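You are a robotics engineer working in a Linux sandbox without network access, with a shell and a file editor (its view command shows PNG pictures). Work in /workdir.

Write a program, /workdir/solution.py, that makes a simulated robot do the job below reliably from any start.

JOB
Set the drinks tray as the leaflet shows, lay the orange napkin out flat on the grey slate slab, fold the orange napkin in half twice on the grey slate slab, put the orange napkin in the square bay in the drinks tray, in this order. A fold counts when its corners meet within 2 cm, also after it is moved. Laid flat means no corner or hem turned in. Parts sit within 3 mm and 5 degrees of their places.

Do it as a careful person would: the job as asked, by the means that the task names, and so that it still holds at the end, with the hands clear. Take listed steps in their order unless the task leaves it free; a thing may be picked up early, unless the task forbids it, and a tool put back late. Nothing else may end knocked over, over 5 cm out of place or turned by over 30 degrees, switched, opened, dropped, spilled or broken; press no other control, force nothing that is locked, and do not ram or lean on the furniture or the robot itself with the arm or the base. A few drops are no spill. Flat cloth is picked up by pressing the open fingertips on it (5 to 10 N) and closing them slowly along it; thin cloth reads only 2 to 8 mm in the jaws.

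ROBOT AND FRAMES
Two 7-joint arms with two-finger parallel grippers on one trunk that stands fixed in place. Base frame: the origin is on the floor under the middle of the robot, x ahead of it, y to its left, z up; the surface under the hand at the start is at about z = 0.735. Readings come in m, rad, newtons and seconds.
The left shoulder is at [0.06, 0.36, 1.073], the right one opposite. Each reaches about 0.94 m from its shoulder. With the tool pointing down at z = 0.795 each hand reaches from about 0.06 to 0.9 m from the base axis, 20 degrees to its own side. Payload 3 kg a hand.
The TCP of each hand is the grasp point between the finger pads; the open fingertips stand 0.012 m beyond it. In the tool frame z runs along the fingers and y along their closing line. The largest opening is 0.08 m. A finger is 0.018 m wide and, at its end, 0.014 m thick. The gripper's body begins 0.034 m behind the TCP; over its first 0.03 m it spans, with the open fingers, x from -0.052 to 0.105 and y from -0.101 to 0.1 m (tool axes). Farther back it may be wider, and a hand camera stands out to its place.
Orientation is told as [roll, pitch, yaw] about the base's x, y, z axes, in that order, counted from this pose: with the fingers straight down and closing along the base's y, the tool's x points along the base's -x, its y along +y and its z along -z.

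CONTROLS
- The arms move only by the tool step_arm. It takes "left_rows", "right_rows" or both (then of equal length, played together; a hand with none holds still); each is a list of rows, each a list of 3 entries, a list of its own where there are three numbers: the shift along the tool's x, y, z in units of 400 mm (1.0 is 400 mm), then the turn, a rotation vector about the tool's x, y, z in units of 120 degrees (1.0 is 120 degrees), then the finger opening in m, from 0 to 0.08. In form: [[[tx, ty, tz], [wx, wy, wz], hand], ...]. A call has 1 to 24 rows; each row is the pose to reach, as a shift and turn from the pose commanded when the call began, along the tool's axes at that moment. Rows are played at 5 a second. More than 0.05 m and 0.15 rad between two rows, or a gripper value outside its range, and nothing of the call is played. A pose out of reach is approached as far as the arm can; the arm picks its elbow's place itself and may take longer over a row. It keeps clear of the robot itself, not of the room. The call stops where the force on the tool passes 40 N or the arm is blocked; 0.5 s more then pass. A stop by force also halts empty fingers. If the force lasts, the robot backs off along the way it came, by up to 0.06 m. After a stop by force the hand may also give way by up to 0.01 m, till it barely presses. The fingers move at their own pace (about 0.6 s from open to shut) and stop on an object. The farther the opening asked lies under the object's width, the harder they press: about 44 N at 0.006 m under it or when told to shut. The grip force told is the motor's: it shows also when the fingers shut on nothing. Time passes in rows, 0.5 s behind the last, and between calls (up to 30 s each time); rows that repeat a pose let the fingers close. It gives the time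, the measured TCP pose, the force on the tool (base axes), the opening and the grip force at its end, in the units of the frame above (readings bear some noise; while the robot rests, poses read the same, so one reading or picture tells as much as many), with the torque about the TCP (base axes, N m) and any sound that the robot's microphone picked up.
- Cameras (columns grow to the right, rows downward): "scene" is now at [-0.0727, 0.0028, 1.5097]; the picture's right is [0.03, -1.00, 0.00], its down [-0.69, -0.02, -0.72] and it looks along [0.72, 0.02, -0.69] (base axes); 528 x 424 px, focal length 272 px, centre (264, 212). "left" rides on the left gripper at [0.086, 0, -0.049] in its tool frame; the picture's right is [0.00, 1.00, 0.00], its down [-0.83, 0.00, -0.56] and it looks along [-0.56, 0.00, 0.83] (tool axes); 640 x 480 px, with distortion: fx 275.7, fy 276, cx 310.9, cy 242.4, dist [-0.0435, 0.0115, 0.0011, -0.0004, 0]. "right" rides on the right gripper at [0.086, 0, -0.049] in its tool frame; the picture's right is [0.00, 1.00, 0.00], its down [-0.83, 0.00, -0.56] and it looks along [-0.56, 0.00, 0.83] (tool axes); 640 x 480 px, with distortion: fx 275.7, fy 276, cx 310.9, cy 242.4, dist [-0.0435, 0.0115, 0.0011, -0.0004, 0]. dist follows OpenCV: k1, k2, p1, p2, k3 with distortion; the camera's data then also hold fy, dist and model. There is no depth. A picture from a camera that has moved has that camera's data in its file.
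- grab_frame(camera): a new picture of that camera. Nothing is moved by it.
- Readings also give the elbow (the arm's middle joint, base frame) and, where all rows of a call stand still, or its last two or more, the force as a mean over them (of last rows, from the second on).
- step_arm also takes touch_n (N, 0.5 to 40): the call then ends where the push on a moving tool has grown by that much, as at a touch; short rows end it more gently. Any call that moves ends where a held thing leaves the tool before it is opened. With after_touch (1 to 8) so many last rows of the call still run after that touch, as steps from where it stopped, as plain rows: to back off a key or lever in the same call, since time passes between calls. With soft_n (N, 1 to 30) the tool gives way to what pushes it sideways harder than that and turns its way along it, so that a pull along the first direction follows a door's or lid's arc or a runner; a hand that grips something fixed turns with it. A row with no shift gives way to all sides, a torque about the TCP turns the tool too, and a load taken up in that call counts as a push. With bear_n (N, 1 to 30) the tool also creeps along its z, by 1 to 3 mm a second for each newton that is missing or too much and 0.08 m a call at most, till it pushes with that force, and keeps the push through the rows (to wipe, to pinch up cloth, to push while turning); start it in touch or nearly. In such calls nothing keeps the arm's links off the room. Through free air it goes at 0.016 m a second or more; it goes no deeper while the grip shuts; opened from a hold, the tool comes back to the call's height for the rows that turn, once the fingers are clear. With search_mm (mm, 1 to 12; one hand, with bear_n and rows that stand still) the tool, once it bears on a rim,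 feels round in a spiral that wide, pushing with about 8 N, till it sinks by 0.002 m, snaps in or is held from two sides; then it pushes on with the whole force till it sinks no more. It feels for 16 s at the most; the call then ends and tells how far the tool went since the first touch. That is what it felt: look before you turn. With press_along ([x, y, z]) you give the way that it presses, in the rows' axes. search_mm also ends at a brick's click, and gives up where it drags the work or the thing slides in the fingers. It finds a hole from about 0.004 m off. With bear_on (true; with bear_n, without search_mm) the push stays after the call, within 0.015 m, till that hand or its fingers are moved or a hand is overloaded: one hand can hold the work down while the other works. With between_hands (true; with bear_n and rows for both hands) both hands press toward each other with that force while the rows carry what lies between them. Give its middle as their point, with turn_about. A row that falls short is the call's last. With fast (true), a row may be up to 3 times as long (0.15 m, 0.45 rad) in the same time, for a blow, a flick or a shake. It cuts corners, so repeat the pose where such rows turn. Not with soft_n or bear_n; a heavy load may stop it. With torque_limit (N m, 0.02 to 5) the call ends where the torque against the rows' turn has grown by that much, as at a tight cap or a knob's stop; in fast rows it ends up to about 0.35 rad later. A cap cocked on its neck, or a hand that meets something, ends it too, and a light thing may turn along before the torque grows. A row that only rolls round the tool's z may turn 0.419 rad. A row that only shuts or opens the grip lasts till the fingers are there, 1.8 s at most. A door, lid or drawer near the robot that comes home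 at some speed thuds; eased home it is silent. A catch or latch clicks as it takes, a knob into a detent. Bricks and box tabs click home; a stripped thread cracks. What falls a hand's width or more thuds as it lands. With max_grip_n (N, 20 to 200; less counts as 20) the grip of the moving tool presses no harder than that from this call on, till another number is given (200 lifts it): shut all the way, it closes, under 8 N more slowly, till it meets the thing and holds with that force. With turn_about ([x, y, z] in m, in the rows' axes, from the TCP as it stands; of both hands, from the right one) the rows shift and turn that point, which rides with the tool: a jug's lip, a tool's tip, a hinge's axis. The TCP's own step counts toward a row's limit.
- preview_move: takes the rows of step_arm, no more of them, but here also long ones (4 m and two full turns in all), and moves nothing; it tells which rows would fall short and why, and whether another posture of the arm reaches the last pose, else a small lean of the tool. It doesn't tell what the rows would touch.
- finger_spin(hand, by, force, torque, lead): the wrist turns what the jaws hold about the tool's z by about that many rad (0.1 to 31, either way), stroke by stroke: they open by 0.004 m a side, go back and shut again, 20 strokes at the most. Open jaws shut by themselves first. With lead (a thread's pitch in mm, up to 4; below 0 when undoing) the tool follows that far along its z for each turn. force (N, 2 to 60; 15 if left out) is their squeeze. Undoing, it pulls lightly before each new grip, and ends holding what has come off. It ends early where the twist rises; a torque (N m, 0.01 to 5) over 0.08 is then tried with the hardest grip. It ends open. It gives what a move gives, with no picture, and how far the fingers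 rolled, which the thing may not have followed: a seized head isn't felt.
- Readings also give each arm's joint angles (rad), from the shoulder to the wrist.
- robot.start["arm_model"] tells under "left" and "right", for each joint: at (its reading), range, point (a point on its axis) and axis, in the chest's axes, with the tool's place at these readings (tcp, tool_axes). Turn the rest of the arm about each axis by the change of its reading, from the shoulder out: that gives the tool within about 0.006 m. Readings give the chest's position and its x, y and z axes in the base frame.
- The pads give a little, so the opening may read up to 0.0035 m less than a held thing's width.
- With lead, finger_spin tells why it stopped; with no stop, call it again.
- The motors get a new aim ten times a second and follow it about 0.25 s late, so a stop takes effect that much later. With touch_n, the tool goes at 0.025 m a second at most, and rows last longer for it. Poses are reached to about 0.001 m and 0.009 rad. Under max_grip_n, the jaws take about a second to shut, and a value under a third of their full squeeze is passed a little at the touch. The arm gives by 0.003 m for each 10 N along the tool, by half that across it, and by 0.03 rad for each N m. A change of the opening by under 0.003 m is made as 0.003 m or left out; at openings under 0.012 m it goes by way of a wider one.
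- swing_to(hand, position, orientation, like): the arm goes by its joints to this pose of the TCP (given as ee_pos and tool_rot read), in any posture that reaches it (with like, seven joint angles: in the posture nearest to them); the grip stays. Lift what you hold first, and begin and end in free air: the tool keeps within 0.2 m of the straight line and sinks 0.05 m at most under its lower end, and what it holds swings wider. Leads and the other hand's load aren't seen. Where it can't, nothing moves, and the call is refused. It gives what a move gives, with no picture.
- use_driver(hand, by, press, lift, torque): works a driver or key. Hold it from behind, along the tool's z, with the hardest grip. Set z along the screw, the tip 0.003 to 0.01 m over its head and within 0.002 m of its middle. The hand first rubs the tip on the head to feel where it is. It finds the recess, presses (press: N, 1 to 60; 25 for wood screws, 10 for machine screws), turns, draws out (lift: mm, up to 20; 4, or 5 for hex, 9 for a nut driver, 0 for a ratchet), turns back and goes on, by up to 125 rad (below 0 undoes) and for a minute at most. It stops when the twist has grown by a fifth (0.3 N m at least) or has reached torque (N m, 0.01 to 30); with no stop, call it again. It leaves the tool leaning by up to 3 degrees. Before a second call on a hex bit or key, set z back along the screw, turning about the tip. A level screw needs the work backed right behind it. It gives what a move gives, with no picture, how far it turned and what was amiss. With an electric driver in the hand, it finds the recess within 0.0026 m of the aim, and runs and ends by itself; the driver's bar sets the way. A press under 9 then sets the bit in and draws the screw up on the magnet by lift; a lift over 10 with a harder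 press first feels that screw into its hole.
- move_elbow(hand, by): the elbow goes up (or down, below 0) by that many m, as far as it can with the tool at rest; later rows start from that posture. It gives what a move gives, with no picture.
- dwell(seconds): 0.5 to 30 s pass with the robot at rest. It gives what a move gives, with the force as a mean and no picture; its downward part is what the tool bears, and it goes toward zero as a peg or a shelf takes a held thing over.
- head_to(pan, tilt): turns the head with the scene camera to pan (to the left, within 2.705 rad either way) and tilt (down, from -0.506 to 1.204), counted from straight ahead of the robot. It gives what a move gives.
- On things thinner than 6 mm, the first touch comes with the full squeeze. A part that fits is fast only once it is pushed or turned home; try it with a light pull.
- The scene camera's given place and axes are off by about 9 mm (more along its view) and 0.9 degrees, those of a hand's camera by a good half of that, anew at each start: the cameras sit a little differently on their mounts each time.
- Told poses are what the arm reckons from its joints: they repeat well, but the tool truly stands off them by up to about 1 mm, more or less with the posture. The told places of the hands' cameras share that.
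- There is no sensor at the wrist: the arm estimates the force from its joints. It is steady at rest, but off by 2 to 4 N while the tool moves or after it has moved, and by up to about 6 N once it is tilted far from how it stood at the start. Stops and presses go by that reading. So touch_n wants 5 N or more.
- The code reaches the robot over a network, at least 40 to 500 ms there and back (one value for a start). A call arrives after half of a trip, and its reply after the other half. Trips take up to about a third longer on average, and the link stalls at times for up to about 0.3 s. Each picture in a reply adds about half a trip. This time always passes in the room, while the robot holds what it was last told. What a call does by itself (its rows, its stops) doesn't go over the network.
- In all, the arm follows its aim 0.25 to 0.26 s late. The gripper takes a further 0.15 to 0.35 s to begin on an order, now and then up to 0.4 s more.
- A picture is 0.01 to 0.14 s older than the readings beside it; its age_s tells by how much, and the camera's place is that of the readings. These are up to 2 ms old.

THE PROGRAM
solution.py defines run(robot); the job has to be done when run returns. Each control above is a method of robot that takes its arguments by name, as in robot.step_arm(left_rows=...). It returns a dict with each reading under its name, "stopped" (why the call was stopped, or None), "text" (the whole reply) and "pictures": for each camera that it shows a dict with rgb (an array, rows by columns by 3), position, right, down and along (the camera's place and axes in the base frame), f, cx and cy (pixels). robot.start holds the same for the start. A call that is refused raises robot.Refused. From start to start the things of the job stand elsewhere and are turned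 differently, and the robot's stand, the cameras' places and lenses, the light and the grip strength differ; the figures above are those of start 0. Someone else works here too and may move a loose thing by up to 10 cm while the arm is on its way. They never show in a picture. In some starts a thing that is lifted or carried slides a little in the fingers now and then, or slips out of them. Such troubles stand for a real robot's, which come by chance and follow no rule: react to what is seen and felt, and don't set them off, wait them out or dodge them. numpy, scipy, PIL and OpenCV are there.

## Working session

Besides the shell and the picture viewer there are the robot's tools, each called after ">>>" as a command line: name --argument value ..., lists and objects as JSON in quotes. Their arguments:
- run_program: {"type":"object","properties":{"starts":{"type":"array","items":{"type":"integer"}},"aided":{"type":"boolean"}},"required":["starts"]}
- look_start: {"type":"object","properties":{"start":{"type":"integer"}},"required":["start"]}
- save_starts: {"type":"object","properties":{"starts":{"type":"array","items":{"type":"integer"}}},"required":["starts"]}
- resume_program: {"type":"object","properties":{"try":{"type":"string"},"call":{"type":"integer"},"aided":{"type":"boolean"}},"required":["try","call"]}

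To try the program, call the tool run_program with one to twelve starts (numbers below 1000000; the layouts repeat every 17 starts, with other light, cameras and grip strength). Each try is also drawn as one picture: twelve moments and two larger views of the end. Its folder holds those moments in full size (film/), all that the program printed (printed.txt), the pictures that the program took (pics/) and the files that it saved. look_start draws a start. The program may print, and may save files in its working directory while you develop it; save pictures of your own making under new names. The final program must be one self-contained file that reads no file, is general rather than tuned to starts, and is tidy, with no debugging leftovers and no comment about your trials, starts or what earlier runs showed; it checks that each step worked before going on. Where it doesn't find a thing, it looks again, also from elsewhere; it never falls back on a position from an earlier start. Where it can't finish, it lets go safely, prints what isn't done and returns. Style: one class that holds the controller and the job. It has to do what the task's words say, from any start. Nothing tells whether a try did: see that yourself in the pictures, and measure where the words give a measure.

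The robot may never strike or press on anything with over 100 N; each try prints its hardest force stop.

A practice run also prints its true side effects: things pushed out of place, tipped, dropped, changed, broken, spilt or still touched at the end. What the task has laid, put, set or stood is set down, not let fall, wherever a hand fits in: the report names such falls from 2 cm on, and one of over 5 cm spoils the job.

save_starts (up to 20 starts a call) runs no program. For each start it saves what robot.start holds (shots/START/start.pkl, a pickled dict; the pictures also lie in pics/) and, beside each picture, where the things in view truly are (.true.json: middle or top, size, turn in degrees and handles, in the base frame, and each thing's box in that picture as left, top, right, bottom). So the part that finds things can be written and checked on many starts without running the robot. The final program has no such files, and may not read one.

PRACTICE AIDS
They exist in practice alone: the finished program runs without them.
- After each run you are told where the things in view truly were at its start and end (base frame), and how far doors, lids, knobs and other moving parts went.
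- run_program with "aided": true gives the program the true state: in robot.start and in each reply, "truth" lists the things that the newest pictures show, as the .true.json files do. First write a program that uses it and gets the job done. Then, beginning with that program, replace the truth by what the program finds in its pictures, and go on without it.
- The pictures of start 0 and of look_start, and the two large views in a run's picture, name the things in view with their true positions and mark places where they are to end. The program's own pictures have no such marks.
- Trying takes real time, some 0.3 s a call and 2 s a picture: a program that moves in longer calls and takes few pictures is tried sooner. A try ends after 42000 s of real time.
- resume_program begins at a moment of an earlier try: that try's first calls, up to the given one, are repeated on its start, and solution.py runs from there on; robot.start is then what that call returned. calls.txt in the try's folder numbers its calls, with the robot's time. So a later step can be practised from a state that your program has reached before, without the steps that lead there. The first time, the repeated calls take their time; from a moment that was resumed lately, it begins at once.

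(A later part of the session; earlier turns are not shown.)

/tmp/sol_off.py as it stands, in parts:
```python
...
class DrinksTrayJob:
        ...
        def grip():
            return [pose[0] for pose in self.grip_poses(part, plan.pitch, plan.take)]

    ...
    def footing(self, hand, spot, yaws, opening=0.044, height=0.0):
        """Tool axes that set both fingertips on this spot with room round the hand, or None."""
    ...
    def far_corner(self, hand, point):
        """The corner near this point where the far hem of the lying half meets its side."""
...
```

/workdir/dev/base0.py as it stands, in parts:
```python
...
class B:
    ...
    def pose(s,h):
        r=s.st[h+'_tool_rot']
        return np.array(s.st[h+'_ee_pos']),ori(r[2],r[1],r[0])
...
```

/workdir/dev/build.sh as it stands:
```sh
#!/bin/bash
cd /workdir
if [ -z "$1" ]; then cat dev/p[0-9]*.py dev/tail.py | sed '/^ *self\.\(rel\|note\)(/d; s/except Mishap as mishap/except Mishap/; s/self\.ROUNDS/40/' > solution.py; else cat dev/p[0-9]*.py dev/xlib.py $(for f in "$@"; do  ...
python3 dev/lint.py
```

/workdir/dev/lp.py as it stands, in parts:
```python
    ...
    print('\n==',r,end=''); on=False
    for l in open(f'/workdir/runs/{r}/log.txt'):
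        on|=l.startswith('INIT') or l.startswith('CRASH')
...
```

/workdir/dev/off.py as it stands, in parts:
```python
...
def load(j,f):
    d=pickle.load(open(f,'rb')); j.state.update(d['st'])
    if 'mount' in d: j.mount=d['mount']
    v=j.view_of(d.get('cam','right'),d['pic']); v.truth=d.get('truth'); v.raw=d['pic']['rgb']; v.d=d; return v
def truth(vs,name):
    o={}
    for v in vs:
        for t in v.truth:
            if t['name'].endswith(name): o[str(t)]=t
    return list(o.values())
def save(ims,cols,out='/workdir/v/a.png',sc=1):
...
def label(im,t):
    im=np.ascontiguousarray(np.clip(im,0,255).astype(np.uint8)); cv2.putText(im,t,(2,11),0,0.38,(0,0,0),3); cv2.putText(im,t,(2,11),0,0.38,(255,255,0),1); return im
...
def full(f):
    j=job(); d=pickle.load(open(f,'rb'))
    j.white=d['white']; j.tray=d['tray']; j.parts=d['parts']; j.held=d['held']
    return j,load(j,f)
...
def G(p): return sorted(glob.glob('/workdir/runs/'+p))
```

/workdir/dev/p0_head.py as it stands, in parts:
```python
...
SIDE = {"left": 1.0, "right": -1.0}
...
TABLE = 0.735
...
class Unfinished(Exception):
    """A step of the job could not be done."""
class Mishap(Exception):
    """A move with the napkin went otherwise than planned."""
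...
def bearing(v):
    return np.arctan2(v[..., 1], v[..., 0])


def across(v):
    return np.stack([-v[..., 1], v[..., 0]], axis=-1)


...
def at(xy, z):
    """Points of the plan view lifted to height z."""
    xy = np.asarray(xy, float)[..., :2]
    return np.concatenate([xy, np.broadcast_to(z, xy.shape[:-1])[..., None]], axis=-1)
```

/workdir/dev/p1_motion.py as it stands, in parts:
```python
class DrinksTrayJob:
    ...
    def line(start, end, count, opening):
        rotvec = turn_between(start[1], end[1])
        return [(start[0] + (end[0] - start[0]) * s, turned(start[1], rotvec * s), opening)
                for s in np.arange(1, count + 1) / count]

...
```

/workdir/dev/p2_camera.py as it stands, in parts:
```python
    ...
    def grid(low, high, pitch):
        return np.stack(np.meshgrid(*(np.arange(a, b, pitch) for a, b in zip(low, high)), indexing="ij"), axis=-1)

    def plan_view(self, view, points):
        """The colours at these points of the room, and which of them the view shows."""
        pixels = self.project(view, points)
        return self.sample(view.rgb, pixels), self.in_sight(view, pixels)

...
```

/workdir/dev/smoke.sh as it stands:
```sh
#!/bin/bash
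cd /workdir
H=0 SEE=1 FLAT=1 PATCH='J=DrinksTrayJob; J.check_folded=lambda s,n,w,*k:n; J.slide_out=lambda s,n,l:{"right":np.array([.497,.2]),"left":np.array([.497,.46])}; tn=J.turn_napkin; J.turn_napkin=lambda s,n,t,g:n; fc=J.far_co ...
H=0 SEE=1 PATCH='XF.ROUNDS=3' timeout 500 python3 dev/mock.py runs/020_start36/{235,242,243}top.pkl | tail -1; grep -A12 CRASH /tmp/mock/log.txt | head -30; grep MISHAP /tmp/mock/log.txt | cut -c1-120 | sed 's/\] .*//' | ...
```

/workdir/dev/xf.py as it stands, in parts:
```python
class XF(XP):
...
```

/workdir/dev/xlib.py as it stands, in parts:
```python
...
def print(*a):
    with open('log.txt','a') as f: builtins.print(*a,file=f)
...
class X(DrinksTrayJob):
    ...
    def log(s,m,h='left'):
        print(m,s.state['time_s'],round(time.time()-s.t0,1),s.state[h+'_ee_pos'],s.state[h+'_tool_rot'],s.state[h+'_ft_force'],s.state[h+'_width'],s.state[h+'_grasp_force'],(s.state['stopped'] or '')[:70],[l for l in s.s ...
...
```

```bash
cd /workdir && for r in runs/*; do case $r in runs/038_*|runs/020_start36) ;; *) find $r -type f -name '*.pkl' -delete; rm -rf $r/pics $r/film;; esac; done; find runs/020_start36 -name '*.pkl' ! -name '2[34]*' ! -name '001*' -delete; rm -rf runs/038_*/pics runs/038_*/film dev/bak03[89] dev/bak040; du -sh runs; find /workdir -type f | wc -l
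cat > dev/x19.py <<'E'
class XT(XF):
    def stow(s,n):
        if not hasattr(s,'forced'):
            s.forced=1; raise Mishap('forced redo')
        return super().stow(n)
    def first_grip(s,n,c,t,folded):
        if folded and getattr(s,'forced',0)==1 and int(s.robot.start['left_ee_pos'][0]*1e4)%3:
            s.forced=2; return n.centre,s.footing('left',n.centre,[-.8]),0.044
        return super().first_grip(n,c,t,folded)
    def survey_napkin(s):
        s.t1=getattr(s,'t1',s.state['time_s'])
        if s.state['time_s']-s.t1>1700: raise Unfinished('time')
        return super().survey_napkin()
@guarded
def run(robot):
    XT(robot).run(); print('END')
E
cat > dev/lq.py <<'E'
# one-line cloth log
import sys,re,subprocess,glob
for r in sorted(sum((glob.glob(f'/workdir/runs/{a}*') for a in sys.argv[1:]),[]),key=lambda r:(r.split('_')[0],int(r.split('start')[1]))):
    t=subprocess.run(['python3','/workdir/dev/lp.py',r.split('/')[-1]],capture_output=True,text=True).stdout
    t=re.sub(r'INIT \[.*?\] \[.*?\] ([\d]+)\.\d',r' t\1',t)
    def g(m):
        v=list(map(int,m.group(1).split())); return m.group(0) if len(v)!=6 else '' if v[0]>150 else f'<{v[0]},{v[1]}>' if v[2]>100 else f'<{v[5]}>'
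    t=re.sub(r'\[([\d ]+)\]',g,t); t=re.sub(r'\n(\d+):0\.',r'|\1:.',t); t=t.replace('DRAW','D').replace('LAY_','').replace('TURN','T').replace(' 1111','').replace('0.','.').replace('OUT t ','t').replace('OUT c ','c')
    print(re.sub(' +',' ',t.strip().replace('== ','').replace('_start','/').replace('\n','|')).replace(' |','|'))
E
cat > dev/t_dec.py <<'E'
# decomposition of the landing error: argv = prefix, fold no., hand
exec(open('/workdir/dev/off.py').read())
F=int(sys.argv[2]); H=sys.argv[3]; rows=[]
f2=lambda a:'(%3d,%3d)'%tuple(np.round(1e3*a[:2]))
print('run   goal-L1   grip(y,depth) tip-goal  L1 landg  L1 wipe  top-tip@down  settles  final  turn')
for r in G(sys.argv[1]+'_start*'):
    L=open(r+'/log.txt').read().split('\n')
    S=[(i,l) for i,l in enumerate(L) if l.startswith('SHOT') and 'open' in l]
    for i,l in enumerate(L):
        if not l.startswith('REL down left'): continue
        k=max(n for n,(a,_) in enumerate(S) if a<i)
        if k+1>=len(S) or (float(S[k+1][1].split()[5])<.4)!=(F==2): continue
        def get(n):
            j,v=full(glob.glob(r+'/%03d*.pkl'%int(S[n][1].split()[1]))[0]); j.__dict__.update({k:x for k,x in pickle.load(open(r+'/state.pk','rb')).items() if k in('slab','stage')})
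            return j,v,np.array(truth([v],'napkin')[0]['own_corners'])
        g={}
        for h,n in (('left',k-2),('right',k-1)):
            j,v,A=get(n); j.look=lambda c:v
            try: g[h]=j.far_corner(h,np.array([j.slab[0,0]+.138,j.pose(h)[0][1]+SIDE[h]*.012]))
            except Mishap: g[h]=np.zeros(2)
        j,v,D=get(k); p,a=j.pose(H); tip=p+.012*a[:,2]; E=get(k+1)[2]
        if F==1:
            side=np.argsort(np.abs(D[:,1]-tip[1]))[:2]; lo,top=sorted(side,key=lambda n:A[n,2])
        else:
            n=k
            while float(S[n][1].split()[5])<.85: n-=1
            C=get(n)[2]; lo,top=sorted(np.argsort(C[:,0])[2:],key=lambda i:C[i,1])
        rel=(D[top]-tip)@a*[1,1,-1]
        row=[g[H]-A[lo,:2],rel[[0,2]],tip[:2]-g[H],(D[lo]-A[lo])[:2],(E[lo]-D[lo])[:2],(D[top]-tip)[:2],(E[top]-D[top]-E[lo]+D[lo])[:2],(E[top]-E[lo])[:2]]; rows.append(row)
        print(r[-3:],*map(f2,row),'%.2f'%bearing(-across(g['left']-g['right'])),'z%d,%d'%(1e3*(A[lo,2]-TABLE),1e3*(E[top,2]-TABLE)))
print('avg',*map(f2,np.mean(rows,0))); print(' sd',*map(f2,np.std(rows,0)))
E
cat > dev/t_sc.py <<'E'
# fold 1: corner before the scoop (overhang, z) and in the jaws after it
import glob,re,json,sys,numpy as np
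for f in sorted(sum((glob.glob(f'/workdir/runs/{r}*/log.txt') for r in sys.argv[1:]),[])):
    T=[];P={};o=''
    for l in open(f):
        if l.startswith('SHOT') and ' top ' in l[:16] and 'open' in l: T.append((float(l.split()[5]),np.array(json.loads(l[l.index('[['):l.index(']]')+2]))))
        if l.startswith('REL shut') and T[-1][0]>.8:
            h=l.split()[2]; C=T[-1][1]; k=sorted(np.argsort(C[:,0])[:2],key=lambda i:C[i,1])[h=='left']
            o+=f' | {h[0]} flat z {T[-2][1][k,2]:2d} over {510-C[k,0]:2d} z {C[k,2]:3d} -> {l[l.index("["):].strip()[1:-1]:14s}'
            if h=='right': print(f.split('/')[-2][-3:],o); o=''
E
cat > dev/t_sheet.py <<'E'
# t_sheet.py run:from:to: small plan views of the slab with pinch marks and true corners
exec(open('/workdir/dev/off.py').read())
ims=[]; m=.0028
for spec in sys.argv[1:]:
    r,a,b=spec.split(':')
    for f in G(r+'/*.pkl'):
        n=int(os.path.basename(f)[:3])
        if not int(a)<=n<=int(b) or 'hang' in f or 'low' in f or 'study' in f: continue
        j,v=full(f); st=pickle.load(open(os.path.dirname(f)+'/state.pk','rb'))
        P=j.grid((.49,st['slab'][0,1]-.07),(.89,st['slab'][1,1]+.03),m)[::-1,::-1]; c,seen=j.plan_view(v,at(P,TABLE+.004))
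        im=label(c*(.4+.6*seen[...,None]),r[-3:]+'/'+os.path.basename(f)[:-4]); px=lambda q:tuple(((P[0,0]-q[:2])/m)[::-1].round().astype(int).tolist())
        for T in truth([v],'napkin') if v.truth else []:
            for q in T['own_corners']: cv2.circle(im,px(q),2,(0,0,255),-1)
        for p,q in v.d.get('marks',[]): cv2.line(im,px(p),px(q),(0,255,0),2)
        ims.append(im)
save(ims,8)
E
cat > dev/t_trace.py <<'E'
# t_trace.py run[:n]: corner offsets of the two fold-1 pairs (top minus bottom) through every shot after the last flat moment (before shot n)
import sys,json,glob,numpy as np
for r in sys.argv[1:]:
    S=[]; r,_,last=r.partition(':')
    for l in open(f'/workdir/runs/{r}/log.txt'):
        if l.startswith('SHOT') and last and int(l.split()[1])>int(last): break
        if l.startswith('SHOT') and 'open' in l: S.append([l.split()[1]+l.split()[2][:1],float(l.split()[5]),np.array(json.loads(l[l.index('[['):l.index(']]')+2]))])
        elif l.startswith('REL') and ':' not in S[-1][0]: S[-1][0]+=':'+l.split()[1]
    k=max(i for i,s in enumerate(S) if s[1]>.88 and s[0][-1]=='t' and ':' not in s[0]); C=S[k][2]
    nr,nl=sorted(np.argsort(C[:,0])[:2],key=lambda i:C[i,1]); fr,fl=sorted(np.argsort(C[:,0])[2:],key=lambda i:C[i,1])
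    f=lambda a:'(%d,%d,%d)'%tuple(a)
    print(r,'  L2-L1 L3-L4 [L4-L1]')
    print(' | '.join(s[0]+f(s[2][nr]-s[2][fr])+f(s[2][nl]-s[2][fl])+(f(s[2][fl]-s[2][fr]) if np.linalg.norm(s[2][fl]-s[2][fr])<50 else '') for s in S[k+4:] if s[0][-1] not in 'sm' and 'stow' not in s[0]))
E
mkdir -p dev/bak041 && cp dev/p[0-9]*.py dev/bak041/; dev/build.sh xp.py xf.py x19.py && dev/smoke.sh 2>/dev/null | head -30
```

```text
1.5G	runs
2382
ok 112 calls 414 s
      1 MISHAP forced redo ['stow'
ok 288 calls 774 s
      5 MISHAP the hands do not get hold of the napkin's hem ['f', 'fold', 'take_hem'
     15 MISHAP the napkin's hem does not lie along the table's edge ['slide_out'
```

```bash
cd /workdir && H=0 SEE=1 PATCH='XF.ROUNDS=3; DrinksTrayJob.is_whole=staticmethod(lambda o,c: False)' timeout 500 python3 dev/mock.py runs/020_start36/243top.pkl 2>/dev/null | tail -1; grep -A12 CRASH /tmp/mock/log.txt | head -30; grep -E "^(DO|OUT|MISHAP|SPAN)" /tmp/mock/log.txt | cut -c1-110 | head -20
```

```text
ok 49 calls 169 s
DO wipe_corners 2 9.1
DO take_near_corners 3 51.50000000000001
DO lay_out 5 81.30000000000005
SPAN 0.236
DO wipe_corners 11 126.40000000000003
```

>>> run_program --starts '[118,119,120,121,122,123,124,125,126,127,128,129]' --aided true

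```text
start 118: the program ran to its end; ended at 1440 s after 625 calls; force stops 0; side effects: none; picture: runs/041_start118/film.png
truly, at the start (base frame, m): walnut drinks tray middle [0.787, -0.064, 0.746], turned -86.0 degrees; walnut wine decanter middle [0.815, -0.323, 0.799], turned -10.0 degrees; amber glass stopper middle [0.85, -0.394, 0.753], turned 45.0 degrees; green liqueur glass middle [0.595, 0.117, 0.762], turned -90.0 degrees; green liqueur glass middle [0.606, 0.052, 0.762], turned 85.0 degrees; green liqueur glass middle [0.618, -0.01, 0.762], turned 125.0 degrees; green liqueur glass middle [0.583, -0.085, 0.762], turned -84.0 degrees; green liqueur glass middle [0.624, -0.2, 0.762], turned 56.0 degrees; green liqueur glass middle [0.56, -0.296, 0.762], turned -47.0 degrees; yellow olive pot middle [0.662, -0.349, 0.759], turned -81.0 degrees; yellow pot lid middle [0.577, -0.382, 0.75], turned -60.0 degrees; orange napkin middle [0.665, 0.297, 0.751], its own corners [[0.682, 0.332, 0.736], [0.73, 0.276, 0.747], [0.708, 0.279, 0.769], [0.584, 0.379, 0.736]], 30% lying open; grey slate slab top [0.72, 0.313, 0.735], turned 0.0 degrees; square bay in the drinks tray top [0.781, 0.031, 0.743], turned -86.0 degrees; wooden stopper ring middle [0.738, -0.342, 0.743], turned -90.0 degrees; brass acorn cap middle [0.785, 0.515, 0.747], turned -90.0 degrees
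truly, at the end (base frame, m): walnut drinks tray middle [0.787, -0.064, 0.746], turned -86.0 degrees; walnut wine decanter middle [0.836, -0.097, 0.807], turned 6.0 degrees; amber glass stopper middle [0.836, -0.097, 0.875], turned 61.0 degrees; green liqueur glass middle [0.862, -0.222, 0.77], turned -75.0 degrees; green liqueur glass middle [0.73, -0.175, 0.77], turned 48.0 degrees; green liqueur glass middle [0.733, -0.231, 0.77], turned 95.0 degrees; green liqueur glass middle [0.797, -0.226, 0.77], turned -92.0 degrees; green liqueur glass middle [0.793, -0.17, 0.77], turned 56.0 degrees; green liqueur glass middle [0.858, -0.166, 0.77], turned -40.0 degrees; yellow olive pot middle [0.74, -0.104, 0.767], turned -59.0 degrees; yellow pot lid middle [0.739, -0.104, 0.799], turned -60.0 degrees; orange napkin middle [0.771, 0.024, 0.746], its own corners [[0.708, -0.034, 0.744], [0.706, -0.04, 0.744], [0.704, -0.033, 0.745], [0.709, -0.036, 0.748]], 27% lying open; grey slate slab top [0.72, 0.313, 0.735], turned 0.0 degrees; square bay in the drinks tray top [0.781, 0.031, 0.743], turned -86.0 degrees; small round cheese middle [0.58, 0.742, 0.756], turned 120.0 degrees; green roof middle [0.645, 0.597, 0.759], turned -90.0 degrees

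start 119: the program ran to its end; ended at 1693 s after 677 calls; force stops 0; side effects: none; picture: runs/041_start119/film.png
truly, at the start (base frame, m): walnut drinks tray middle [0.782, -0.018, 0.746], turned 80.0 degrees; walnut wine decanter middle [0.858, -0.311, 0.799], turned -165.0 degrees; amber glass stopper middle [0.745, -0.262, 0.753], turned -100.0 degrees; green liqueur glass middle [0.532, -0.031, 0.762], turned 97.0 degrees; green liqueur glass middle [0.566, 0.134, 0.762], turned 172.0 degrees; green liqueur glass middle [0.595, -0.088, 0.762], turned -99.0 degrees; green liqueur glass middle [0.598, -0.011, 0.762], turned 92.0 degrees; green liqueur glass middle [0.544, -0.296, 0.762], turned -6.0 degrees; green liqueur glass middle [0.606, -0.21, 0.762], turned -73.0 degrees; yellow olive pot middle [0.63, -0.286, 0.759], turned 2.0 degrees; yellow pot lid middle [0.574, -0.374, 0.75], turned -114.0 degrees; orange napkin middle [0.7, 0.343, 0.751], its own corners [[0.73, 0.403, 0.736], [0.717, 0.276, 0.736], [0.732, 0.311, 0.766], [0.619, 0.429, 0.736]], 31% lying open; grey slate slab top [0.72, 0.313, 0.735], turned 0.0 degrees; square bay in the drinks tray top [0.765, -0.111, 0.743], turned 80.0 degrees; wooden stopper ring middle [0.738, -0.342, 0.743], turned -90.0 degrees; green roof middle [0.645, 0.597, 0.759], turned -90.0 degrees
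truly, at the end (base frame, m): walnut drinks tray middle [0.782, -0.018, 0.746], turned 80.0 degrees; walnut wine decanter middle [0.742, 0.025, 0.807], turned 172.0 degrees; amber glass stopper middle [0.743, 0.026, 0.875], turned -32.0 degrees; green liqueur glass middle [0.863, 0.076, 0.77], turned 82.0 degrees; green liqueur glass middle [0.872, 0.132, 0.77], turned -173.0 degrees; green liqueur glass middle [0.799, 0.088, 0.77], turned -115.0 degrees; green liqueur glass middle [0.808, 0.143, 0.77], turned 143.0 degrees; green liqueur glass middle [0.747, 0.152, 0.77], turned -22.0 degrees; green liqueur glass middle [0.736, 0.099, 0.77], turned -22.0 degrees; yellow olive pot middle [0.837, 0.009, 0.767], turned -89.0 degrees; yellow pot lid middle [0.836, 0.01, 0.799], turned 171.0 degrees; orange napkin middle [0.754, -0.113, 0.746], its own corners [[0.682, -0.162, 0.75], [0.676, -0.156, 0.749], [0.676, -0.158, 0.744], [0.684, -0.163, 0.757]], 27% lying open; grey slate slab top [0.72, 0.313, 0.735], turned 0.0 degrees; square bay in the drinks tray top [0.765, -0.111, 0.743], turned 80.0 degrees; small round cheese middle [0.58, 0.742, 0.756], turned 120.0 degrees; green roof middle [0.645, 0.597, 0.759], turned -90.0 degrees

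start 120: the program ran to its end; ended at 1556 s after 617 calls; force stops 0; side effects: none; picture: runs/041_start120/film.png
truly, at the start (base frame, m): walnut drinks tray middle [0.784, -0.059, 0.746], turned -89.0 degrees; walnut wine decanter middle [0.973, -0.33, 0.799], turned -107.0 degrees; amber glass stopper middle [0.834, -0.371, 0.754], turned -84.0 degrees; green liqueur glass middle [0.594, 0.109, 0.762], turned 97.0 degrees; green liqueur glass middle [0.589, 0.049, 0.762], turned -99.0 degrees; green liqueur glass middle [0.61, -0.146, 0.762], turned -162.0 degrees; green liqueur glass middle [0.573, -0.317, 0.762], turned 8.0 degrees; green liqueur glass middle [0.806, -0.31, 0.762], turned 171.0 degrees; green liqueur glass middle [0.562, -0.227, 0.762], turned -165.0 degrees; yellow olive pot middle [0.56, -0.058, 0.759], turned 144.0 degrees; yellow pot lid middle [0.657, -0.32, 0.75], turned -22.0 degrees; orange napkin middle [0.666, 0.261, 0.752], its own corners [[0.658, 0.32, 0.736], [0.726, 0.219, 0.736], [0.704, 0.271, 0.776], [0.581, 0.305, 0.735]], 28% lying open; grey slate slab top [0.72, 0.313, 0.735], turned 0.0 degrees; square bay in the drinks tray top [0.782, 0.036, 0.743], turned -89.0 degrees; wooden stopper ring middle [0.834, -0.371, 0.743], turned -84.0 degrees; brass acorn cap middle [0.785, 0.515, 0.747], turned -90.0 degrees
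truly, at the end (base frame, m): walnut drinks tray middle [0.783, -0.059, 0.746], turned -89.0 degrees; walnut wine decanter middle [0.83, -0.094, 0.807], turned -116.0 degrees; amber glass stopper middle [0.831, -0.094, 0.875], turned -176.0 degrees; green liqueur glass middle [0.849, -0.219, 0.77], turned 122.0 degrees; green liqueur glass middle [0.721, -0.167, 0.77], turned -144.0 degrees; green liqueur glass middle [0.785, -0.222, 0.77], turned -177.0 degrees; green liqueur glass middle [0.848, -0.165, 0.77], turned 16.0 degrees; green liqueur glass middle [0.721, -0.223, 0.77], turned 165.0 degrees; green liqueur glass middle [0.784, -0.166, 0.77], turned -165.0 degrees; yellow olive pot middle [0.734, -0.096, 0.767], turned 107.0 degrees; yellow pot lid middle [0.734, -0.096, 0.799], turned 8.0 degrees; orange napkin middle [0.776, 0.031, 0.746], its own corners [[0.711, -0.026, 0.746], [0.714, -0.031, 0.746], [0.71, -0.027, 0.749], [0.714, -0.028, 0.757]], 26% lying open; grey slate slab top [0.72, 0.313, 0.735], turned 0.0 degrees; square bay in the drinks tray top [0.782, 0.036, 0.743], turned -89.0 degrees; small round cheese middle [0.58, 0.742, 0.756], turned 120.0 degrees; green roof middle [0.645, 0.597, 0.759], turned -90.0 degrees

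start 121: the program ran to its end; ended at 2205 s after 851 calls; force stops 0; side effects: none; picture: runs/041_start121/film.png
truly, at the start (base frame, m): walnut drinks tray middle [0.768, -0.121, 0.746], turned 89.0 degrees; walnut wine decanter middle [0.834, -0.383, 0.799], turned -37.0 degrees; amber glass stopper middle [0.655, -0.351, 0.753], turned 99.0 degrees; green liqueur glass middle [0.524, -0.009, 0.762], turned -158.0 degrees; green liqueur glass middle [0.607, -0.051, 0.762], turned -98.0 degrees; green liqueur glass middle [0.612, -0.175, 0.762], turned 101.0 degrees; green liqueur glass middle [0.569, 0.068, 0.762], turned -89.0 degrees; green liqueur glass middle [0.612, -0.257, 0.762], turned -163.0 degrees; green liqueur glass middle [0.525, -0.321, 0.762], turned -138.0 degrees; yellow olive pot middle [0.654, -0.425, 0.759], turned -81.0 degrees; yellow pot lid middle [0.567, -0.409, 0.75], turned -79.0 degrees; orange napkin middle [0.711, 0.222, 0.752], its own corners [[0.747, 0.256, 0.736], [0.753, 0.17, 0.764], [0.749, 0.187, 0.766], [0.68, 0.33, 0.736]], 30% lying open; grey slate slab top [0.72, 0.263, 0.735], turned 0.0 degrees; square bay in the drinks tray top [0.766, -0.216, 0.743], turned 89.0 degrees; wooden stopper ring middle [0.738, -0.392, 0.743], turned -90.0 degrees
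truly, at the end (base frame, m): walnut drinks tray middle [0.768, -0.121, 0.746], turned 89.0 degrees; walnut wine decanter middle [0.723, -0.085, 0.807], turned -10.0 degrees; amber glass stopper middle [0.723, -0.085, 0.875], turned 87.0 degrees; green liqueur glass middle [0.834, -0.016, 0.77], turned -172.0 degrees; green liqueur glass middle [0.771, 0.041, 0.77], turned -90.0 degrees; green liqueur glass middle [0.706, -0.015, 0.77], turned 93.0 degrees; green liqueur glass middle [0.834, 0.04, 0.77], turned -74.0 degrees; green liqueur glass middle [0.707, 0.043, 0.77], turned 115.0 degrees; green liqueur glass middle [0.771, -0.015, 0.77], turned -116.0 degrees; yellow olive pot middle [0.818, -0.086, 0.767], turned -59.0 degrees; yellow pot lid middle [0.819, -0.087, 0.799], turned -56.0 degrees; orange napkin middle [0.619, 0.254, 0.735], its own corners [[0.493, 0.381, 0.748], [0.753, 0.383, 0.742], [0.745, 0.125, 0.736], [0.504, 0.124, 0.718]], 94% lying open; grey slate slab top [0.72, 0.263, 0.735], turned 0.0 degrees; square bay in the drinks tray top [0.766, -0.216, 0.743], turned 89.0 degrees; small round cheese middle [0.58, 0.692, 0.756], turned 120.0 degrees; green roof middle [0.645, 0.547, 0.759], turned -90.0 degrees

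start 122: the program ran to its end; ended at 1932 s after 832 calls; force stops 8, the hardest at 59 N; side effects: none; picture: runs/041_start122/film.png
truly, at the start (base frame, m): walnut drinks tray middle [0.796, -0.043, 0.746], turned -87.0 degrees; walnut wine decanter middle [0.932, -0.327, 0.799], turned 167.0 degrees; amber glass stopper middle [0.736, -0.292, 0.754], turned -81.0 degrees; green liqueur glass middle [0.637, 0.107, 0.762], turned -52.0 degrees; green liqueur glass middle [0.574, -0.005, 0.762], turned -92.0 degrees; green liqueur glass middle [0.61, -0.161, 0.762], turned 88.0 degrees; green liqueur glass middle [0.629, -0.069, 0.762], turned -168.0 degrees; green liqueur glass middle [0.54, -0.11, 0.762], turned 18.0 degrees; green liqueur glass middle [0.652, -0.307, 0.762], turned -118.0 degrees; yellow olive pot middle [0.819, -0.303, 0.759], turned 5.0 degrees; yellow pot lid middle [0.563, -0.26, 0.75], turned -92.0 degrees; orange napkin middle [0.712, 0.366, 0.751], its own corners [[0.708, 0.426, 0.736], [0.778, 0.365, 0.736], [0.714, 0.301, 0.736], [0.622, 0.434, 0.736]], 33% lying open; grey slate slab top [0.72, 0.313, 0.735], turned 0.0 degrees; square bay in the drinks tray top [0.791, 0.052, 0.743], turned -87.0 degrees; wooden stopper ring middle [0.736, -0.292, 0.743], turned -81.0 degrees
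truly, at the end (base frame, m): walnut drinks tray middle [0.797, -0.043, 0.746], turned -86.0 degrees; walnut wine decanter middle [0.846, -0.075, 0.807], turned 162.0 degrees; amber glass stopper middle [0.846, -0.074, 0.875], turned -51.0 degrees; green liqueur glass middle [0.664, 0.118, 0.763], turned -65.0 degrees; green liqueur glass middle [0.872, -0.199, 0.77], turned -70.0 degrees; green liqueur glass middle [0.803, -0.148, 0.77], turned 62.0 degrees; green liqueur glass middle [0.617, 0.014, 0.762], turned -114.0 degrees; green liqueur glass middle [0.816, -0.195, 0.771], turned -12.0 degrees; green liqueur glass middle [0.867, -0.145, 0.77], turned -109.0 degrees; yellow olive pot middle [0.749, -0.082, 0.767], turned 8.0 degrees; yellow pot lid middle [0.748, -0.082, 0.799], turned -145.0 degrees; orange napkin middle [0.712, 0.366, 0.751], its own corners [[0.708, 0.426, 0.736], [0.778, 0.365, 0.736], [0.714, 0.301, 0.736], [0.622, 0.434, 0.736]], 33% lying open; grey slate slab top [0.72, 0.313, 0.735], turned 0.0 degrees; square bay in the drinks tray top [0.791, 0.052, 0.743], turned -86.0 degrees; small round cheese middle [0.58, 0.742, 0.756], turned 120.0 degrees; green roof middle [0.645, 0.597, 0.759], turned -90.0 degrees

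start 123: the program ran to its end; ended at 2145 s after 830 calls; force stops 0; side effects: none; picture: runs/041_start123/film.png
truly, at the start (base frame, m): walnut drinks tray middle [0.787, -0.091, 0.746], turned -95.0 degrees; walnut wine decanter middle [0.877, -0.354, 0.799], turned -11.0 degrees; amber glass stopper middle [0.614, -0.13, 0.753], turned 113.0 degrees; green liqueur glass middle [0.559, 0.097, 0.762], turned -105.0 degrees; green liqueur glass middle [0.621, 0.028, 0.762], turned 128.0 degrees; green liqueur glass middle [0.628, -0.059, 0.762], turned 58.0 degrees; green liqueur glass middle [0.547, -0.119, 0.762], turned 57.0 degrees; green liqueur glass middle [0.622, -0.281, 0.762], turned 0.0 degrees; green liqueur glass middle [0.628, -0.203, 0.762], turned -123.0 degrees; yellow olive pot middle [0.668, -0.357, 0.759], turned -78.0 degrees; yellow pot lid middle [0.577, -0.367, 0.75], turned 25.0 degrees; orange napkin middle [0.728, 0.286, 0.75], its own corners [[0.766, 0.341, 0.736], [0.786, 0.238, 0.736], [0.677, 0.166, 0.736], [0.679, 0.39, 0.737]], 40% lying open; grey slate slab top [0.72, 0.313, 0.735], turned 0.0 degrees; square bay in the drinks tray top [0.795, 0.003, 0.743], turned -95.0 degrees; wooden stopper ring middle [0.738, -0.342, 0.743], turned -90.0 degrees
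truly, at the end (base frame, m): walnut drinks tray middle [0.787, -0.091, 0.746], turned -95.0 degrees; walnut wine decanter middle [0.831, -0.131, 0.807], turned -21.0 degrees; amber glass stopper middle [0.83, -0.131, 0.876], turned -134.0 degrees; green liqueur glass middle [0.837, -0.258, 0.77], turned -136.0 degrees; green liqueur glass middle [0.774, -0.253, 0.77], turned 90.0 degrees; green liqueur glass middle [0.71, -0.248, 0.77], turned 6.0 degrees; green liqueur glass middle [0.778, -0.198, 0.77], turned 29.0 degrees; green liqueur glass middle [0.842, -0.203, 0.77], turned 8.0 degrees; green liqueur glass middle [0.714, -0.193, 0.77], turned -108.0 degrees; yellow olive pot middle [0.735, -0.123, 0.767], turned -109.0 degrees; yellow pot lid middle [0.735, -0.123, 0.799], turned 47.0 degrees; orange napkin middle [0.707, 0.301, 0.737], its own corners [[0.59, 0.439, 0.736], [0.831, 0.408, 0.736], [0.81, 0.184, 0.736], [0.581, 0.182, 0.751]], 95% lying open; grey slate slab top [0.72, 0.313, 0.735], turned 0.0 degrees; square bay in the drinks tray top [0.795, 0.003, 0.743], turned -95.0 degrees; small round cheese middle [0.58, 0.742, 0.756], turned 120.0 degrees; green roof middle [0.645, 0.597, 0.759], turned -90.0 degrees

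start 124: the program ran to its end; ended at 1481 s after 628 calls; force stops 0; side effects: none; picture: runs/041_start124/film.png
truly, at the start (base frame, m): walnut drinks tray middle [0.797, 0.003, 0.746], turned 90.0 degrees; walnut wine decanter middle [0.843, -0.369, 0.799], turned 52.0 degrees; amber glass stopper middle [0.926, -0.279, 0.753], turned -37.0 degrees; green liqueur glass middle [0.557, 0.003, 0.762], turned -32.0 degrees; green liqueur glass middle [0.633, 0.037, 0.762], turned 76.0 degrees; green liqueur glass middle [0.766, -0.281, 0.762], turned 75.0 degrees; green liqueur glass middle [0.621, -0.059, 0.762], turned 174.0 degrees; green liqueur glass middle [0.601, -0.139, 0.762], turned -96.0 degrees; green liqueur glass middle [0.623, -0.248, 0.762], turned -113.0 degrees; yellow olive pot middle [0.664, -0.352, 0.759], turned -106.0 degrees; yellow pot lid middle [0.571, -0.369, 0.75], turned -63.0 degrees; orange napkin middle [0.715, 0.344, 0.754], its own corners [[0.753, 0.38, 0.736], [0.753, 0.28, 0.75], [0.736, 0.302, 0.783], [0.684, 0.44, 0.738]], 25% lying open; grey slate slab top [0.72, 0.313, 0.735], turned 0.0 degrees; square bay in the drinks tray top [0.798, -0.092, 0.743], turned 90.0 degrees; wooden stopper ring middle [0.738, -0.342, 0.743], turned -90.0 degrees
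truly, at the end (base frame, m): walnut drinks tray middle [0.797, 0.003, 0.746], turned 90.0 degrees; walnut wine decanter middle [0.751, 0.038, 0.807], turned 76.0 degrees; amber glass stopper middle [0.751, 0.039, 0.875], turned -36.0 degrees; green liqueur glass middle [0.859, 0.167, 0.77], turned -54.0 degrees; green liqueur glass middle [0.795, 0.166, 0.77], turned 60.0 degrees; green liqueur glass middle [0.733, 0.165, 0.77], turned 75.0 degrees; green liqueur glass middle [0.796, 0.11, 0.77], turned 137.0 degrees; green liqueur glass middle [0.86, 0.11, 0.77], turned -118.0 degrees; green liqueur glass middle [0.732, 0.109, 0.77], turned -99.0 degrees; yellow olive pot middle [0.847, 0.041, 0.767], turned -77.0 degrees; yellow pot lid middle [0.847, 0.04, 0.799], turned -39.0 degrees; orange napkin middle [0.792, -0.093, 0.746], its own corners [[0.723, -0.154, 0.745], [0.722, -0.143, 0.744], [0.728, -0.152, 0.751], [0.723, -0.146, 0.746]], 26% lying open; grey slate slab top [0.72, 0.313, 0.735], turned 0.0 degrees; square bay in the drinks tray top [0.798, -0.092, 0.743], turned 90.0 degrees; small round cheese middle [0.58, 0.742, 0.756], turned 120.0 degrees; green roof middle [0.645, 0.597, 0.759], turned -90.0 degrees

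start 125: the program ran to its end; ended at 120 s after 56 calls; force stops 0; side effects: none; picture: runs/041_start125/film.png
truly, at the start (base frame, m): walnut drinks tray middle [0.784, 0.026, 0.746], turned 84.0 degrees; walnut wine decanter middle [0.866, -0.254, 0.799], turned -49.0 degrees; amber glass stopper middle [0.676, -0.226, 0.754], turned -113.0 degrees; green liqueur glass middle [0.597, 0.161, 0.762], turned -55.0 degrees; green liqueur glass middle [0.536, 0.058, 0.762], turned -69.0 degrees; green liqueur glass middle [0.607, 0.055, 0.762], turned 174.0 degrees; green liqueur glass middle [0.568, -0.043, 0.762], turned 148.0 degrees; green liqueur glass middle [0.613, -0.131, 0.762], turned -89.0 degrees; green liqueur glass middle [0.587, -0.191, 0.762], turned -71.0 degrees; yellow olive pot middle [0.658, -0.309, 0.759], turned -86.0 degrees; yellow pot lid middle [0.573, -0.287, 0.75], turned -155.0 degrees; orange napkin middle [0.657, 0.37, 0.75], its own corners [[0.692, 0.431, 0.736], [0.697, 0.324, 0.75], [0.679, 0.343, 0.788], [0.585, 0.461, 0.736]], 33% lying open; grey slate slab top [0.72, 0.363, 0.735], turned 0.0 degrees; square bay in the drinks tray top [0.774, -0.069, 0.743], turned 84.0 degrees; wooden stopper ring middle [0.676, -0.226, 0.743], turned -113.0 degrees; brass acorn cap middle [0.785, 0.565, 0.747], turned -90.0 degrees
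truly, at the end (base frame, m): walnut drinks tray middle [0.784, 0.026, 0.746], turned 84.0 degrees; walnut wine decanter middle [0.866, -0.254, 0.799], turned -49.0 degrees; amber glass stopper middle [0.676, -0.226, 0.754], turned -113.0 degrees; green liqueur glass middle [0.597, 0.161, 0.762], turned -55.0 degrees; green liqueur glass middle [0.536, 0.058, 0.762], turned -69.0 degrees; green liqueur glass middle [0.607, 0.055, 0.762], turned 174.0 degrees; green liqueur glass middle [0.568, -0.043, 0.762], turned 148.0 degrees; green liqueur glass middle [0.613, -0.131, 0.762], turned -89.0 degrees; green liqueur glass middle [0.587, -0.191, 0.762], turned -71.0 degrees; yellow olive pot middle [0.658, -0.309, 0.759], turned -86.0 degrees; yellow pot lid middle [0.573, -0.287, 0.75], turned -155.0 degrees; orange napkin middle [0.657, 0.37, 0.75], its own corners [[0.692, 0.431, 0.736], [0.697, 0.324, 0.75], [0.679, 0.343, 0.788], [0.585, 0.461, 0.736]], 33% lying open; grey slate slab top [0.72, 0.363, 0.735], turned 0.0 degrees; square bay in the drinks tray top [0.774, -0.069, 0.743], turned 84.0 degrees; green roof middle [0.645, 0.647, 0.759], turned -90.0 degrees; small round cheese middle [0.58, 0.792, 0.756], turned 120.0 degrees

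start 126: the program ran to its end; ended at 2124 s after 864 calls; force stops 0; side effects: none; picture: runs/041_start126/film.png
truly, at the start (base frame, m): walnut drinks tray middle [0.796, -0.062, 0.746], turned -95.0 degrees; walnut wine decanter middle [0.809, -0.423, 0.799], turned 0.0 degrees; amber glass stopper middle [0.839, -0.353, 0.753], turned 96.0 degrees; green liqueur glass middle [0.626, -0.166, 0.762], turned 102.0 degrees; green liqueur glass middle [0.645, -0.313, 0.762], turned 56.0 degrees; green liqueur glass middle [0.619, 0.042, 0.762], turned -50.0 degrees; green liqueur glass middle [0.562, -0.064, 0.762], turned 146.0 degrees; green liqueur glass middle [0.558, -0.181, 0.762], turned -93.0 degrees; green liqueur glass middle [0.556, -0.262, 0.762], turned 139.0 degrees; yellow olive pot middle [0.721, -0.313, 0.759], turned -95.0 degrees; yellow pot lid middle [0.602, -0.403, 0.75], turned 170.0 degrees; orange napkin middle [0.685, 0.235, 0.756], its own corners [[0.687, 0.289, 0.736], [0.732, 0.204, 0.742], [0.737, 0.234, 0.766], [0.595, 0.302, 0.736]], 26% lying open; square bay in the drinks tray top [0.805, 0.033, 0.743], turned -95.0 degrees; wooden stopper ring middle [0.738, -0.392, 0.743], turned -90.0 degrees
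truly, at the end (base frame, m): walnut drinks tray middle [0.796, -0.062, 0.746], turned -95.0 degrees; walnut wine decanter middle [0.84, -0.102, 0.807], turned 23.0 degrees; amber glass stopper middle [0.84, -0.102, 0.874], turned 110.0 degrees; green liqueur glass middle [0.717, -0.218, 0.77], turned 103.0 degrees; green liqueur glass middle [0.844, -0.23, 0.77], turned 57.0 degrees; green liqueur glass middle [0.723, -0.162, 0.77], turned -74.0 degrees; green liqueur glass middle [0.78, -0.224, 0.77], turned 115.0 degrees; green liqueur glass middle [0.786, -0.168, 0.77], turned -94.0 degrees; green liqueur glass middle [0.85, -0.175, 0.77], turned 163.0 degrees; yellow olive pot middle [0.743, -0.094, 0.767], turned -95.0 degrees; yellow pot lid middle [0.744, -0.094, 0.799], turned 162.0 degrees; orange napkin middle [0.617, 0.231, 0.739], its own corners [[0.679, 0.298, 0.745], [0.684, 0.288, 0.745], [0.679, 0.289, 0.736], [0.677, 0.298, 0.746]], 26% lying open; grey slate slab top [0.72, 0.263, 0.735], turned 0.0 degrees; square bay in the drinks tray top [0.805, 0.032, 0.743], turned -95.0 degrees; small round cheese middle [0.58, 0.692, 0.756], turned 120.0 degrees; green roof middle [0.645, 0.547, 0.759], turned -90.0 degrees

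start 127: the program ran to its end; ended at 1579 s after 631 calls; force stops 0; side effects: none; picture: runs/041_start127/film.png
truly, at the start (base frame, m): walnut drinks tray middle [0.793, 0.004, 0.746], turned -88.0 degrees; walnut wine decanter middle [0.907, -0.344, 0.799], turned 169.0 degrees; amber glass stopper middle [0.617, -0.217, 0.753], turned -92.0 degrees; green liqueur glass middle [0.596, 0.097, 0.762], turned -56.0 degrees; green liqueur glass middle [0.628, -0.077, 0.762], turned 160.0 degrees; green liqueur glass middle [0.526, 0.054, 0.762], turned 71.0 degrees; green liqueur glass middle [0.555, -0.261, 0.762], turned -85.0 degrees; green liqueur glass middle [0.55, -0.09, 0.762], turned 7.0 degrees; green liqueur glass middle [0.602, 0.004, 0.762], turned -50.0 degrees; yellow olive pot middle [0.771, -0.268, 0.759], turned -87.0 degrees; yellow pot lid middle [0.692, -0.273, 0.75], turned 161.0 degrees; orange napkin middle [0.647, 0.312, 0.752], its own corners [[0.67, 0.363, 0.736], [0.694, 0.277, 0.736], [0.654, 0.297, 0.772], [0.587, 0.408, 0.736]], 33% lying open; grey slate slab top [0.72, 0.313, 0.735], turned 0.0 degrees; square bay in the drinks tray top [0.789, 0.099, 0.743], turned -88.0 degrees; wooden stopper ring middle [0.738, -0.342, 0.743], turned -90.0 degrees; brass acorn cap middle [0.785, 0.515, 0.747], turned -90.0 degrees
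truly, at the end (base frame, m): walnut drinks tray middle [0.792, 0.004, 0.746], turned -88.0 degrees; walnut wine decanter middle [0.84, -0.03, 0.807], turned -175.0 degrees; amber glass stopper middle [0.84, -0.03, 0.874], turned 5.0 degrees; green liqueur glass middle [0.798, -0.158, 0.77], turned -79.0 degrees; green liqueur glass middle [0.795, -0.102, 0.77], turned 152.0 degrees; green liqueur glass middle [0.734, -0.161, 0.77], turned -160.0 degrees; green liqueur glass middle [0.86, -0.099, 0.77], turned -87.0 degrees; green liqueur glass middle [0.861, -0.155, 0.77], turned 13.0 degrees; green liqueur glass middle [0.731, -0.105, 0.77], turned -115.0 degrees; yellow olive pot middle [0.744, -0.033, 0.767], turned -96.0 degrees; yellow pot lid middle [0.743, -0.033, 0.799], turned 160.0 degrees; orange napkin middle [0.784, 0.093, 0.746], its own corners [[0.717, 0.037, 0.744], [0.712, 0.034, 0.744], [0.717, 0.034, 0.748], [0.723, 0.035, 0.754]], 27% lying open; grey slate slab top [0.72, 0.313, 0.735], turned 0.0 degrees; square bay in the drinks tray top [0.789, 0.099, 0.743], turned -88.0 degrees; small round cheese middle [0.58, 0.742, 0.756], turned 120.0 degrees; green roof middle [0.645, 0.597, 0.759], turned -90.0 degrees

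start 128: the program ran to its end; ended at 1820 s after 776 calls; force stops 0; side effects: none; picture: runs/041_start128/film.png
truly, at the start (base frame, m): walnut drinks tray middle [0.803, -0.017, 0.746], turned 87.0 degrees; walnut wine decanter middle [0.884, -0.361, 0.799], turned -11.0 degrees; amber glass stopper middle [0.697, -0.4, 0.753], turned -45.0 degrees; green liqueur glass middle [0.561, 0.101, 0.762], turned -4.0 degrees; green liqueur glass middle [0.64, 0.024, 0.762], turned -141.0 degrees; green liqueur glass middle [0.56, -0.046, 0.762], turned -86.0 degrees; green liqueur glass middle [0.599, -0.128, 0.762], turned 152.0 degrees; green liqueur glass middle [0.615, -0.254, 0.762], turned 70.0 degrees; green liqueur glass middle [0.554, -0.198, 0.762], turned -175.0 degrees; yellow olive pot middle [0.65, -0.333, 0.759], turned -87.0 degrees; yellow pot lid middle [0.566, -0.366, 0.75], turned 29.0 degrees; orange napkin middle [0.692, 0.366, 0.75], its own corners [[0.723, 0.416, 0.736], [0.732, 0.325, 0.748], [0.63, 0.233, 0.736], [0.643, 0.466, 0.736]], 40% lying open; grey slate slab top [0.72, 0.313, 0.735], turned 0.0 degrees; square bay in the drinks tray top [0.798, -0.112, 0.743], turned 87.0 degrees; wooden stopper ring middle [0.738, -0.342, 0.743], turned -90.0 degrees
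truly, at the end (base frame, m): walnut drinks tray middle [0.801, -0.021, 0.746], turned 85.0 degrees; walnut wine decanter middle [0.758, 0.018, 0.807], turned -28.0 degrees; amber glass stopper middle [0.758, 0.018, 0.874], turned -112.0 degrees; green liqueur glass middle [0.878, 0.136, 0.77], turned 5.0 degrees; green liqueur glass middle [0.81, 0.084, 0.77], turned -126.0 degrees; green liqueur glass middle [0.746, 0.092, 0.77], turned -71.0 degrees; green liqueur glass middle [0.815, 0.142, 0.77], turned 109.0 degrees; green liqueur glass middle [0.751, 0.146, 0.77], turned 75.0 degrees; green liqueur glass middle [0.874, 0.08, 0.77], turned 175.0 degrees; yellow olive pot middle [0.854, 0.012, 0.767], turned -166.0 degrees; yellow pot lid middle [0.854, 0.011, 0.799], turned -31.0 degrees; orange napkin middle [0.784, -0.117, 0.746], its own corners [[0.71, -0.171, 0.745], [0.712, -0.161, 0.744], [0.717, -0.173, 0.756], [0.715, -0.171, 0.746]], 26% lying open; grey slate slab top [0.72, 0.313, 0.735], turned 0.0 degrees; square bay in the drinks tray top [0.792, -0.115, 0.743], turned 85.0 degrees; small round cheese middle [0.58, 0.742, 0.756], turned 120.0 degrees; green roof middle [0.645, 0.597, 0.759], turned -90.0 degrees

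start 129: the program ran to its end; ended at 1839 s after 780 calls; force stops 0; side effects: none; picture: runs/041_start129/film.png
truly, at the start (base frame, m): walnut drinks tray middle [0.801, -0.05, 0.746], turned -91.0 degrees; walnut wine decanter middle [0.888, -0.373, 0.799], turned 174.0 degrees; amber glass stopper middle [0.852, -0.294, 0.753], turned -105.0 degrees; green liqueur glass middle [0.636, 0.05, 0.762], turned -133.0 degrees; green liqueur glass middle [0.622, -0.015, 0.762], turned -96.0 degrees; green liqueur glass middle [0.533, 0.066, 0.762], turned 41.0 degrees; green liqueur glass middle [0.622, -0.116, 0.762], turned 70.0 degrees; green liqueur glass middle [0.553, -0.155, 0.762], turned 115.0 degrees; green liqueur glass middle [0.907, -0.304, 0.762], turned 174.0 degrees; yellow olive pot middle [0.635, -0.347, 0.759], turned 26.0 degrees; yellow pot lid middle [0.587, -0.241, 0.75], turned 91.0 degrees; orange napkin middle [0.643, 0.247, 0.751], its own corners [[0.661, 0.297, 0.736], [0.706, 0.228, 0.751], [0.694, 0.243, 0.757], [0.561, 0.328, 0.736]], 31% lying open; grey slate slab top [0.72, 0.313, 0.735], turned 0.0 degrees; square bay in the drinks tray top [0.803, 0.045, 0.743], turned -91.0 degrees; brass acorn cap middle [0.785, 0.515, 0.747], turned -90.0 degrees; green roof middle [0.645, 0.597, 0.759], turned -90.0 degrees
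truly, at the end (base frame, m): walnut drinks tray middle [0.801, -0.05, 0.746], turned -91.0 degrees; walnut wine decanter middle [0.847, -0.086, 0.807], turned -179.0 degrees; amber glass stopper middle [0.846, -0.086, 0.875], turned -61.0 degrees; green liqueur glass middle [0.734, -0.154, 0.77], turned -164.0 degrees; green liqueur glass middle [0.799, -0.156, 0.77], turned -134.0 degrees; green liqueur glass middle [0.798, -0.212, 0.77], turned 49.0 degrees; green liqueur glass middle [0.86, -0.214, 0.77], turned 62.0 degrees; green liqueur glass middle [0.862, -0.157, 0.77], turned 107.0 degrees; green liqueur glass middle [0.734, -0.211, 0.77], turned 148.0 degrees; yellow olive pot middle [0.749, -0.085, 0.767], turned 18.0 degrees; yellow pot lid middle [0.75, -0.085, 0.799], turned 76.0 degrees; orange napkin middle [0.709, 0.282, 0.737], its own corners [[0.585, 0.142, 0.736], [0.571, 0.389, 0.748], [0.83, 0.413, 0.753], [0.804, 0.194, 0.736]], 93% lying open; grey slate slab top [0.72, 0.313, 0.735], turned 0.0 degrees; square bay in the drinks tray top [0.803, 0.045, 0.743], turned -91.0 degrees; small round cheese middle [0.58, 0.742, 0.756], turned 120.0 degrees; green roof middle [0.645, 0.597, 0.759], turned -90.0 degrees
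```

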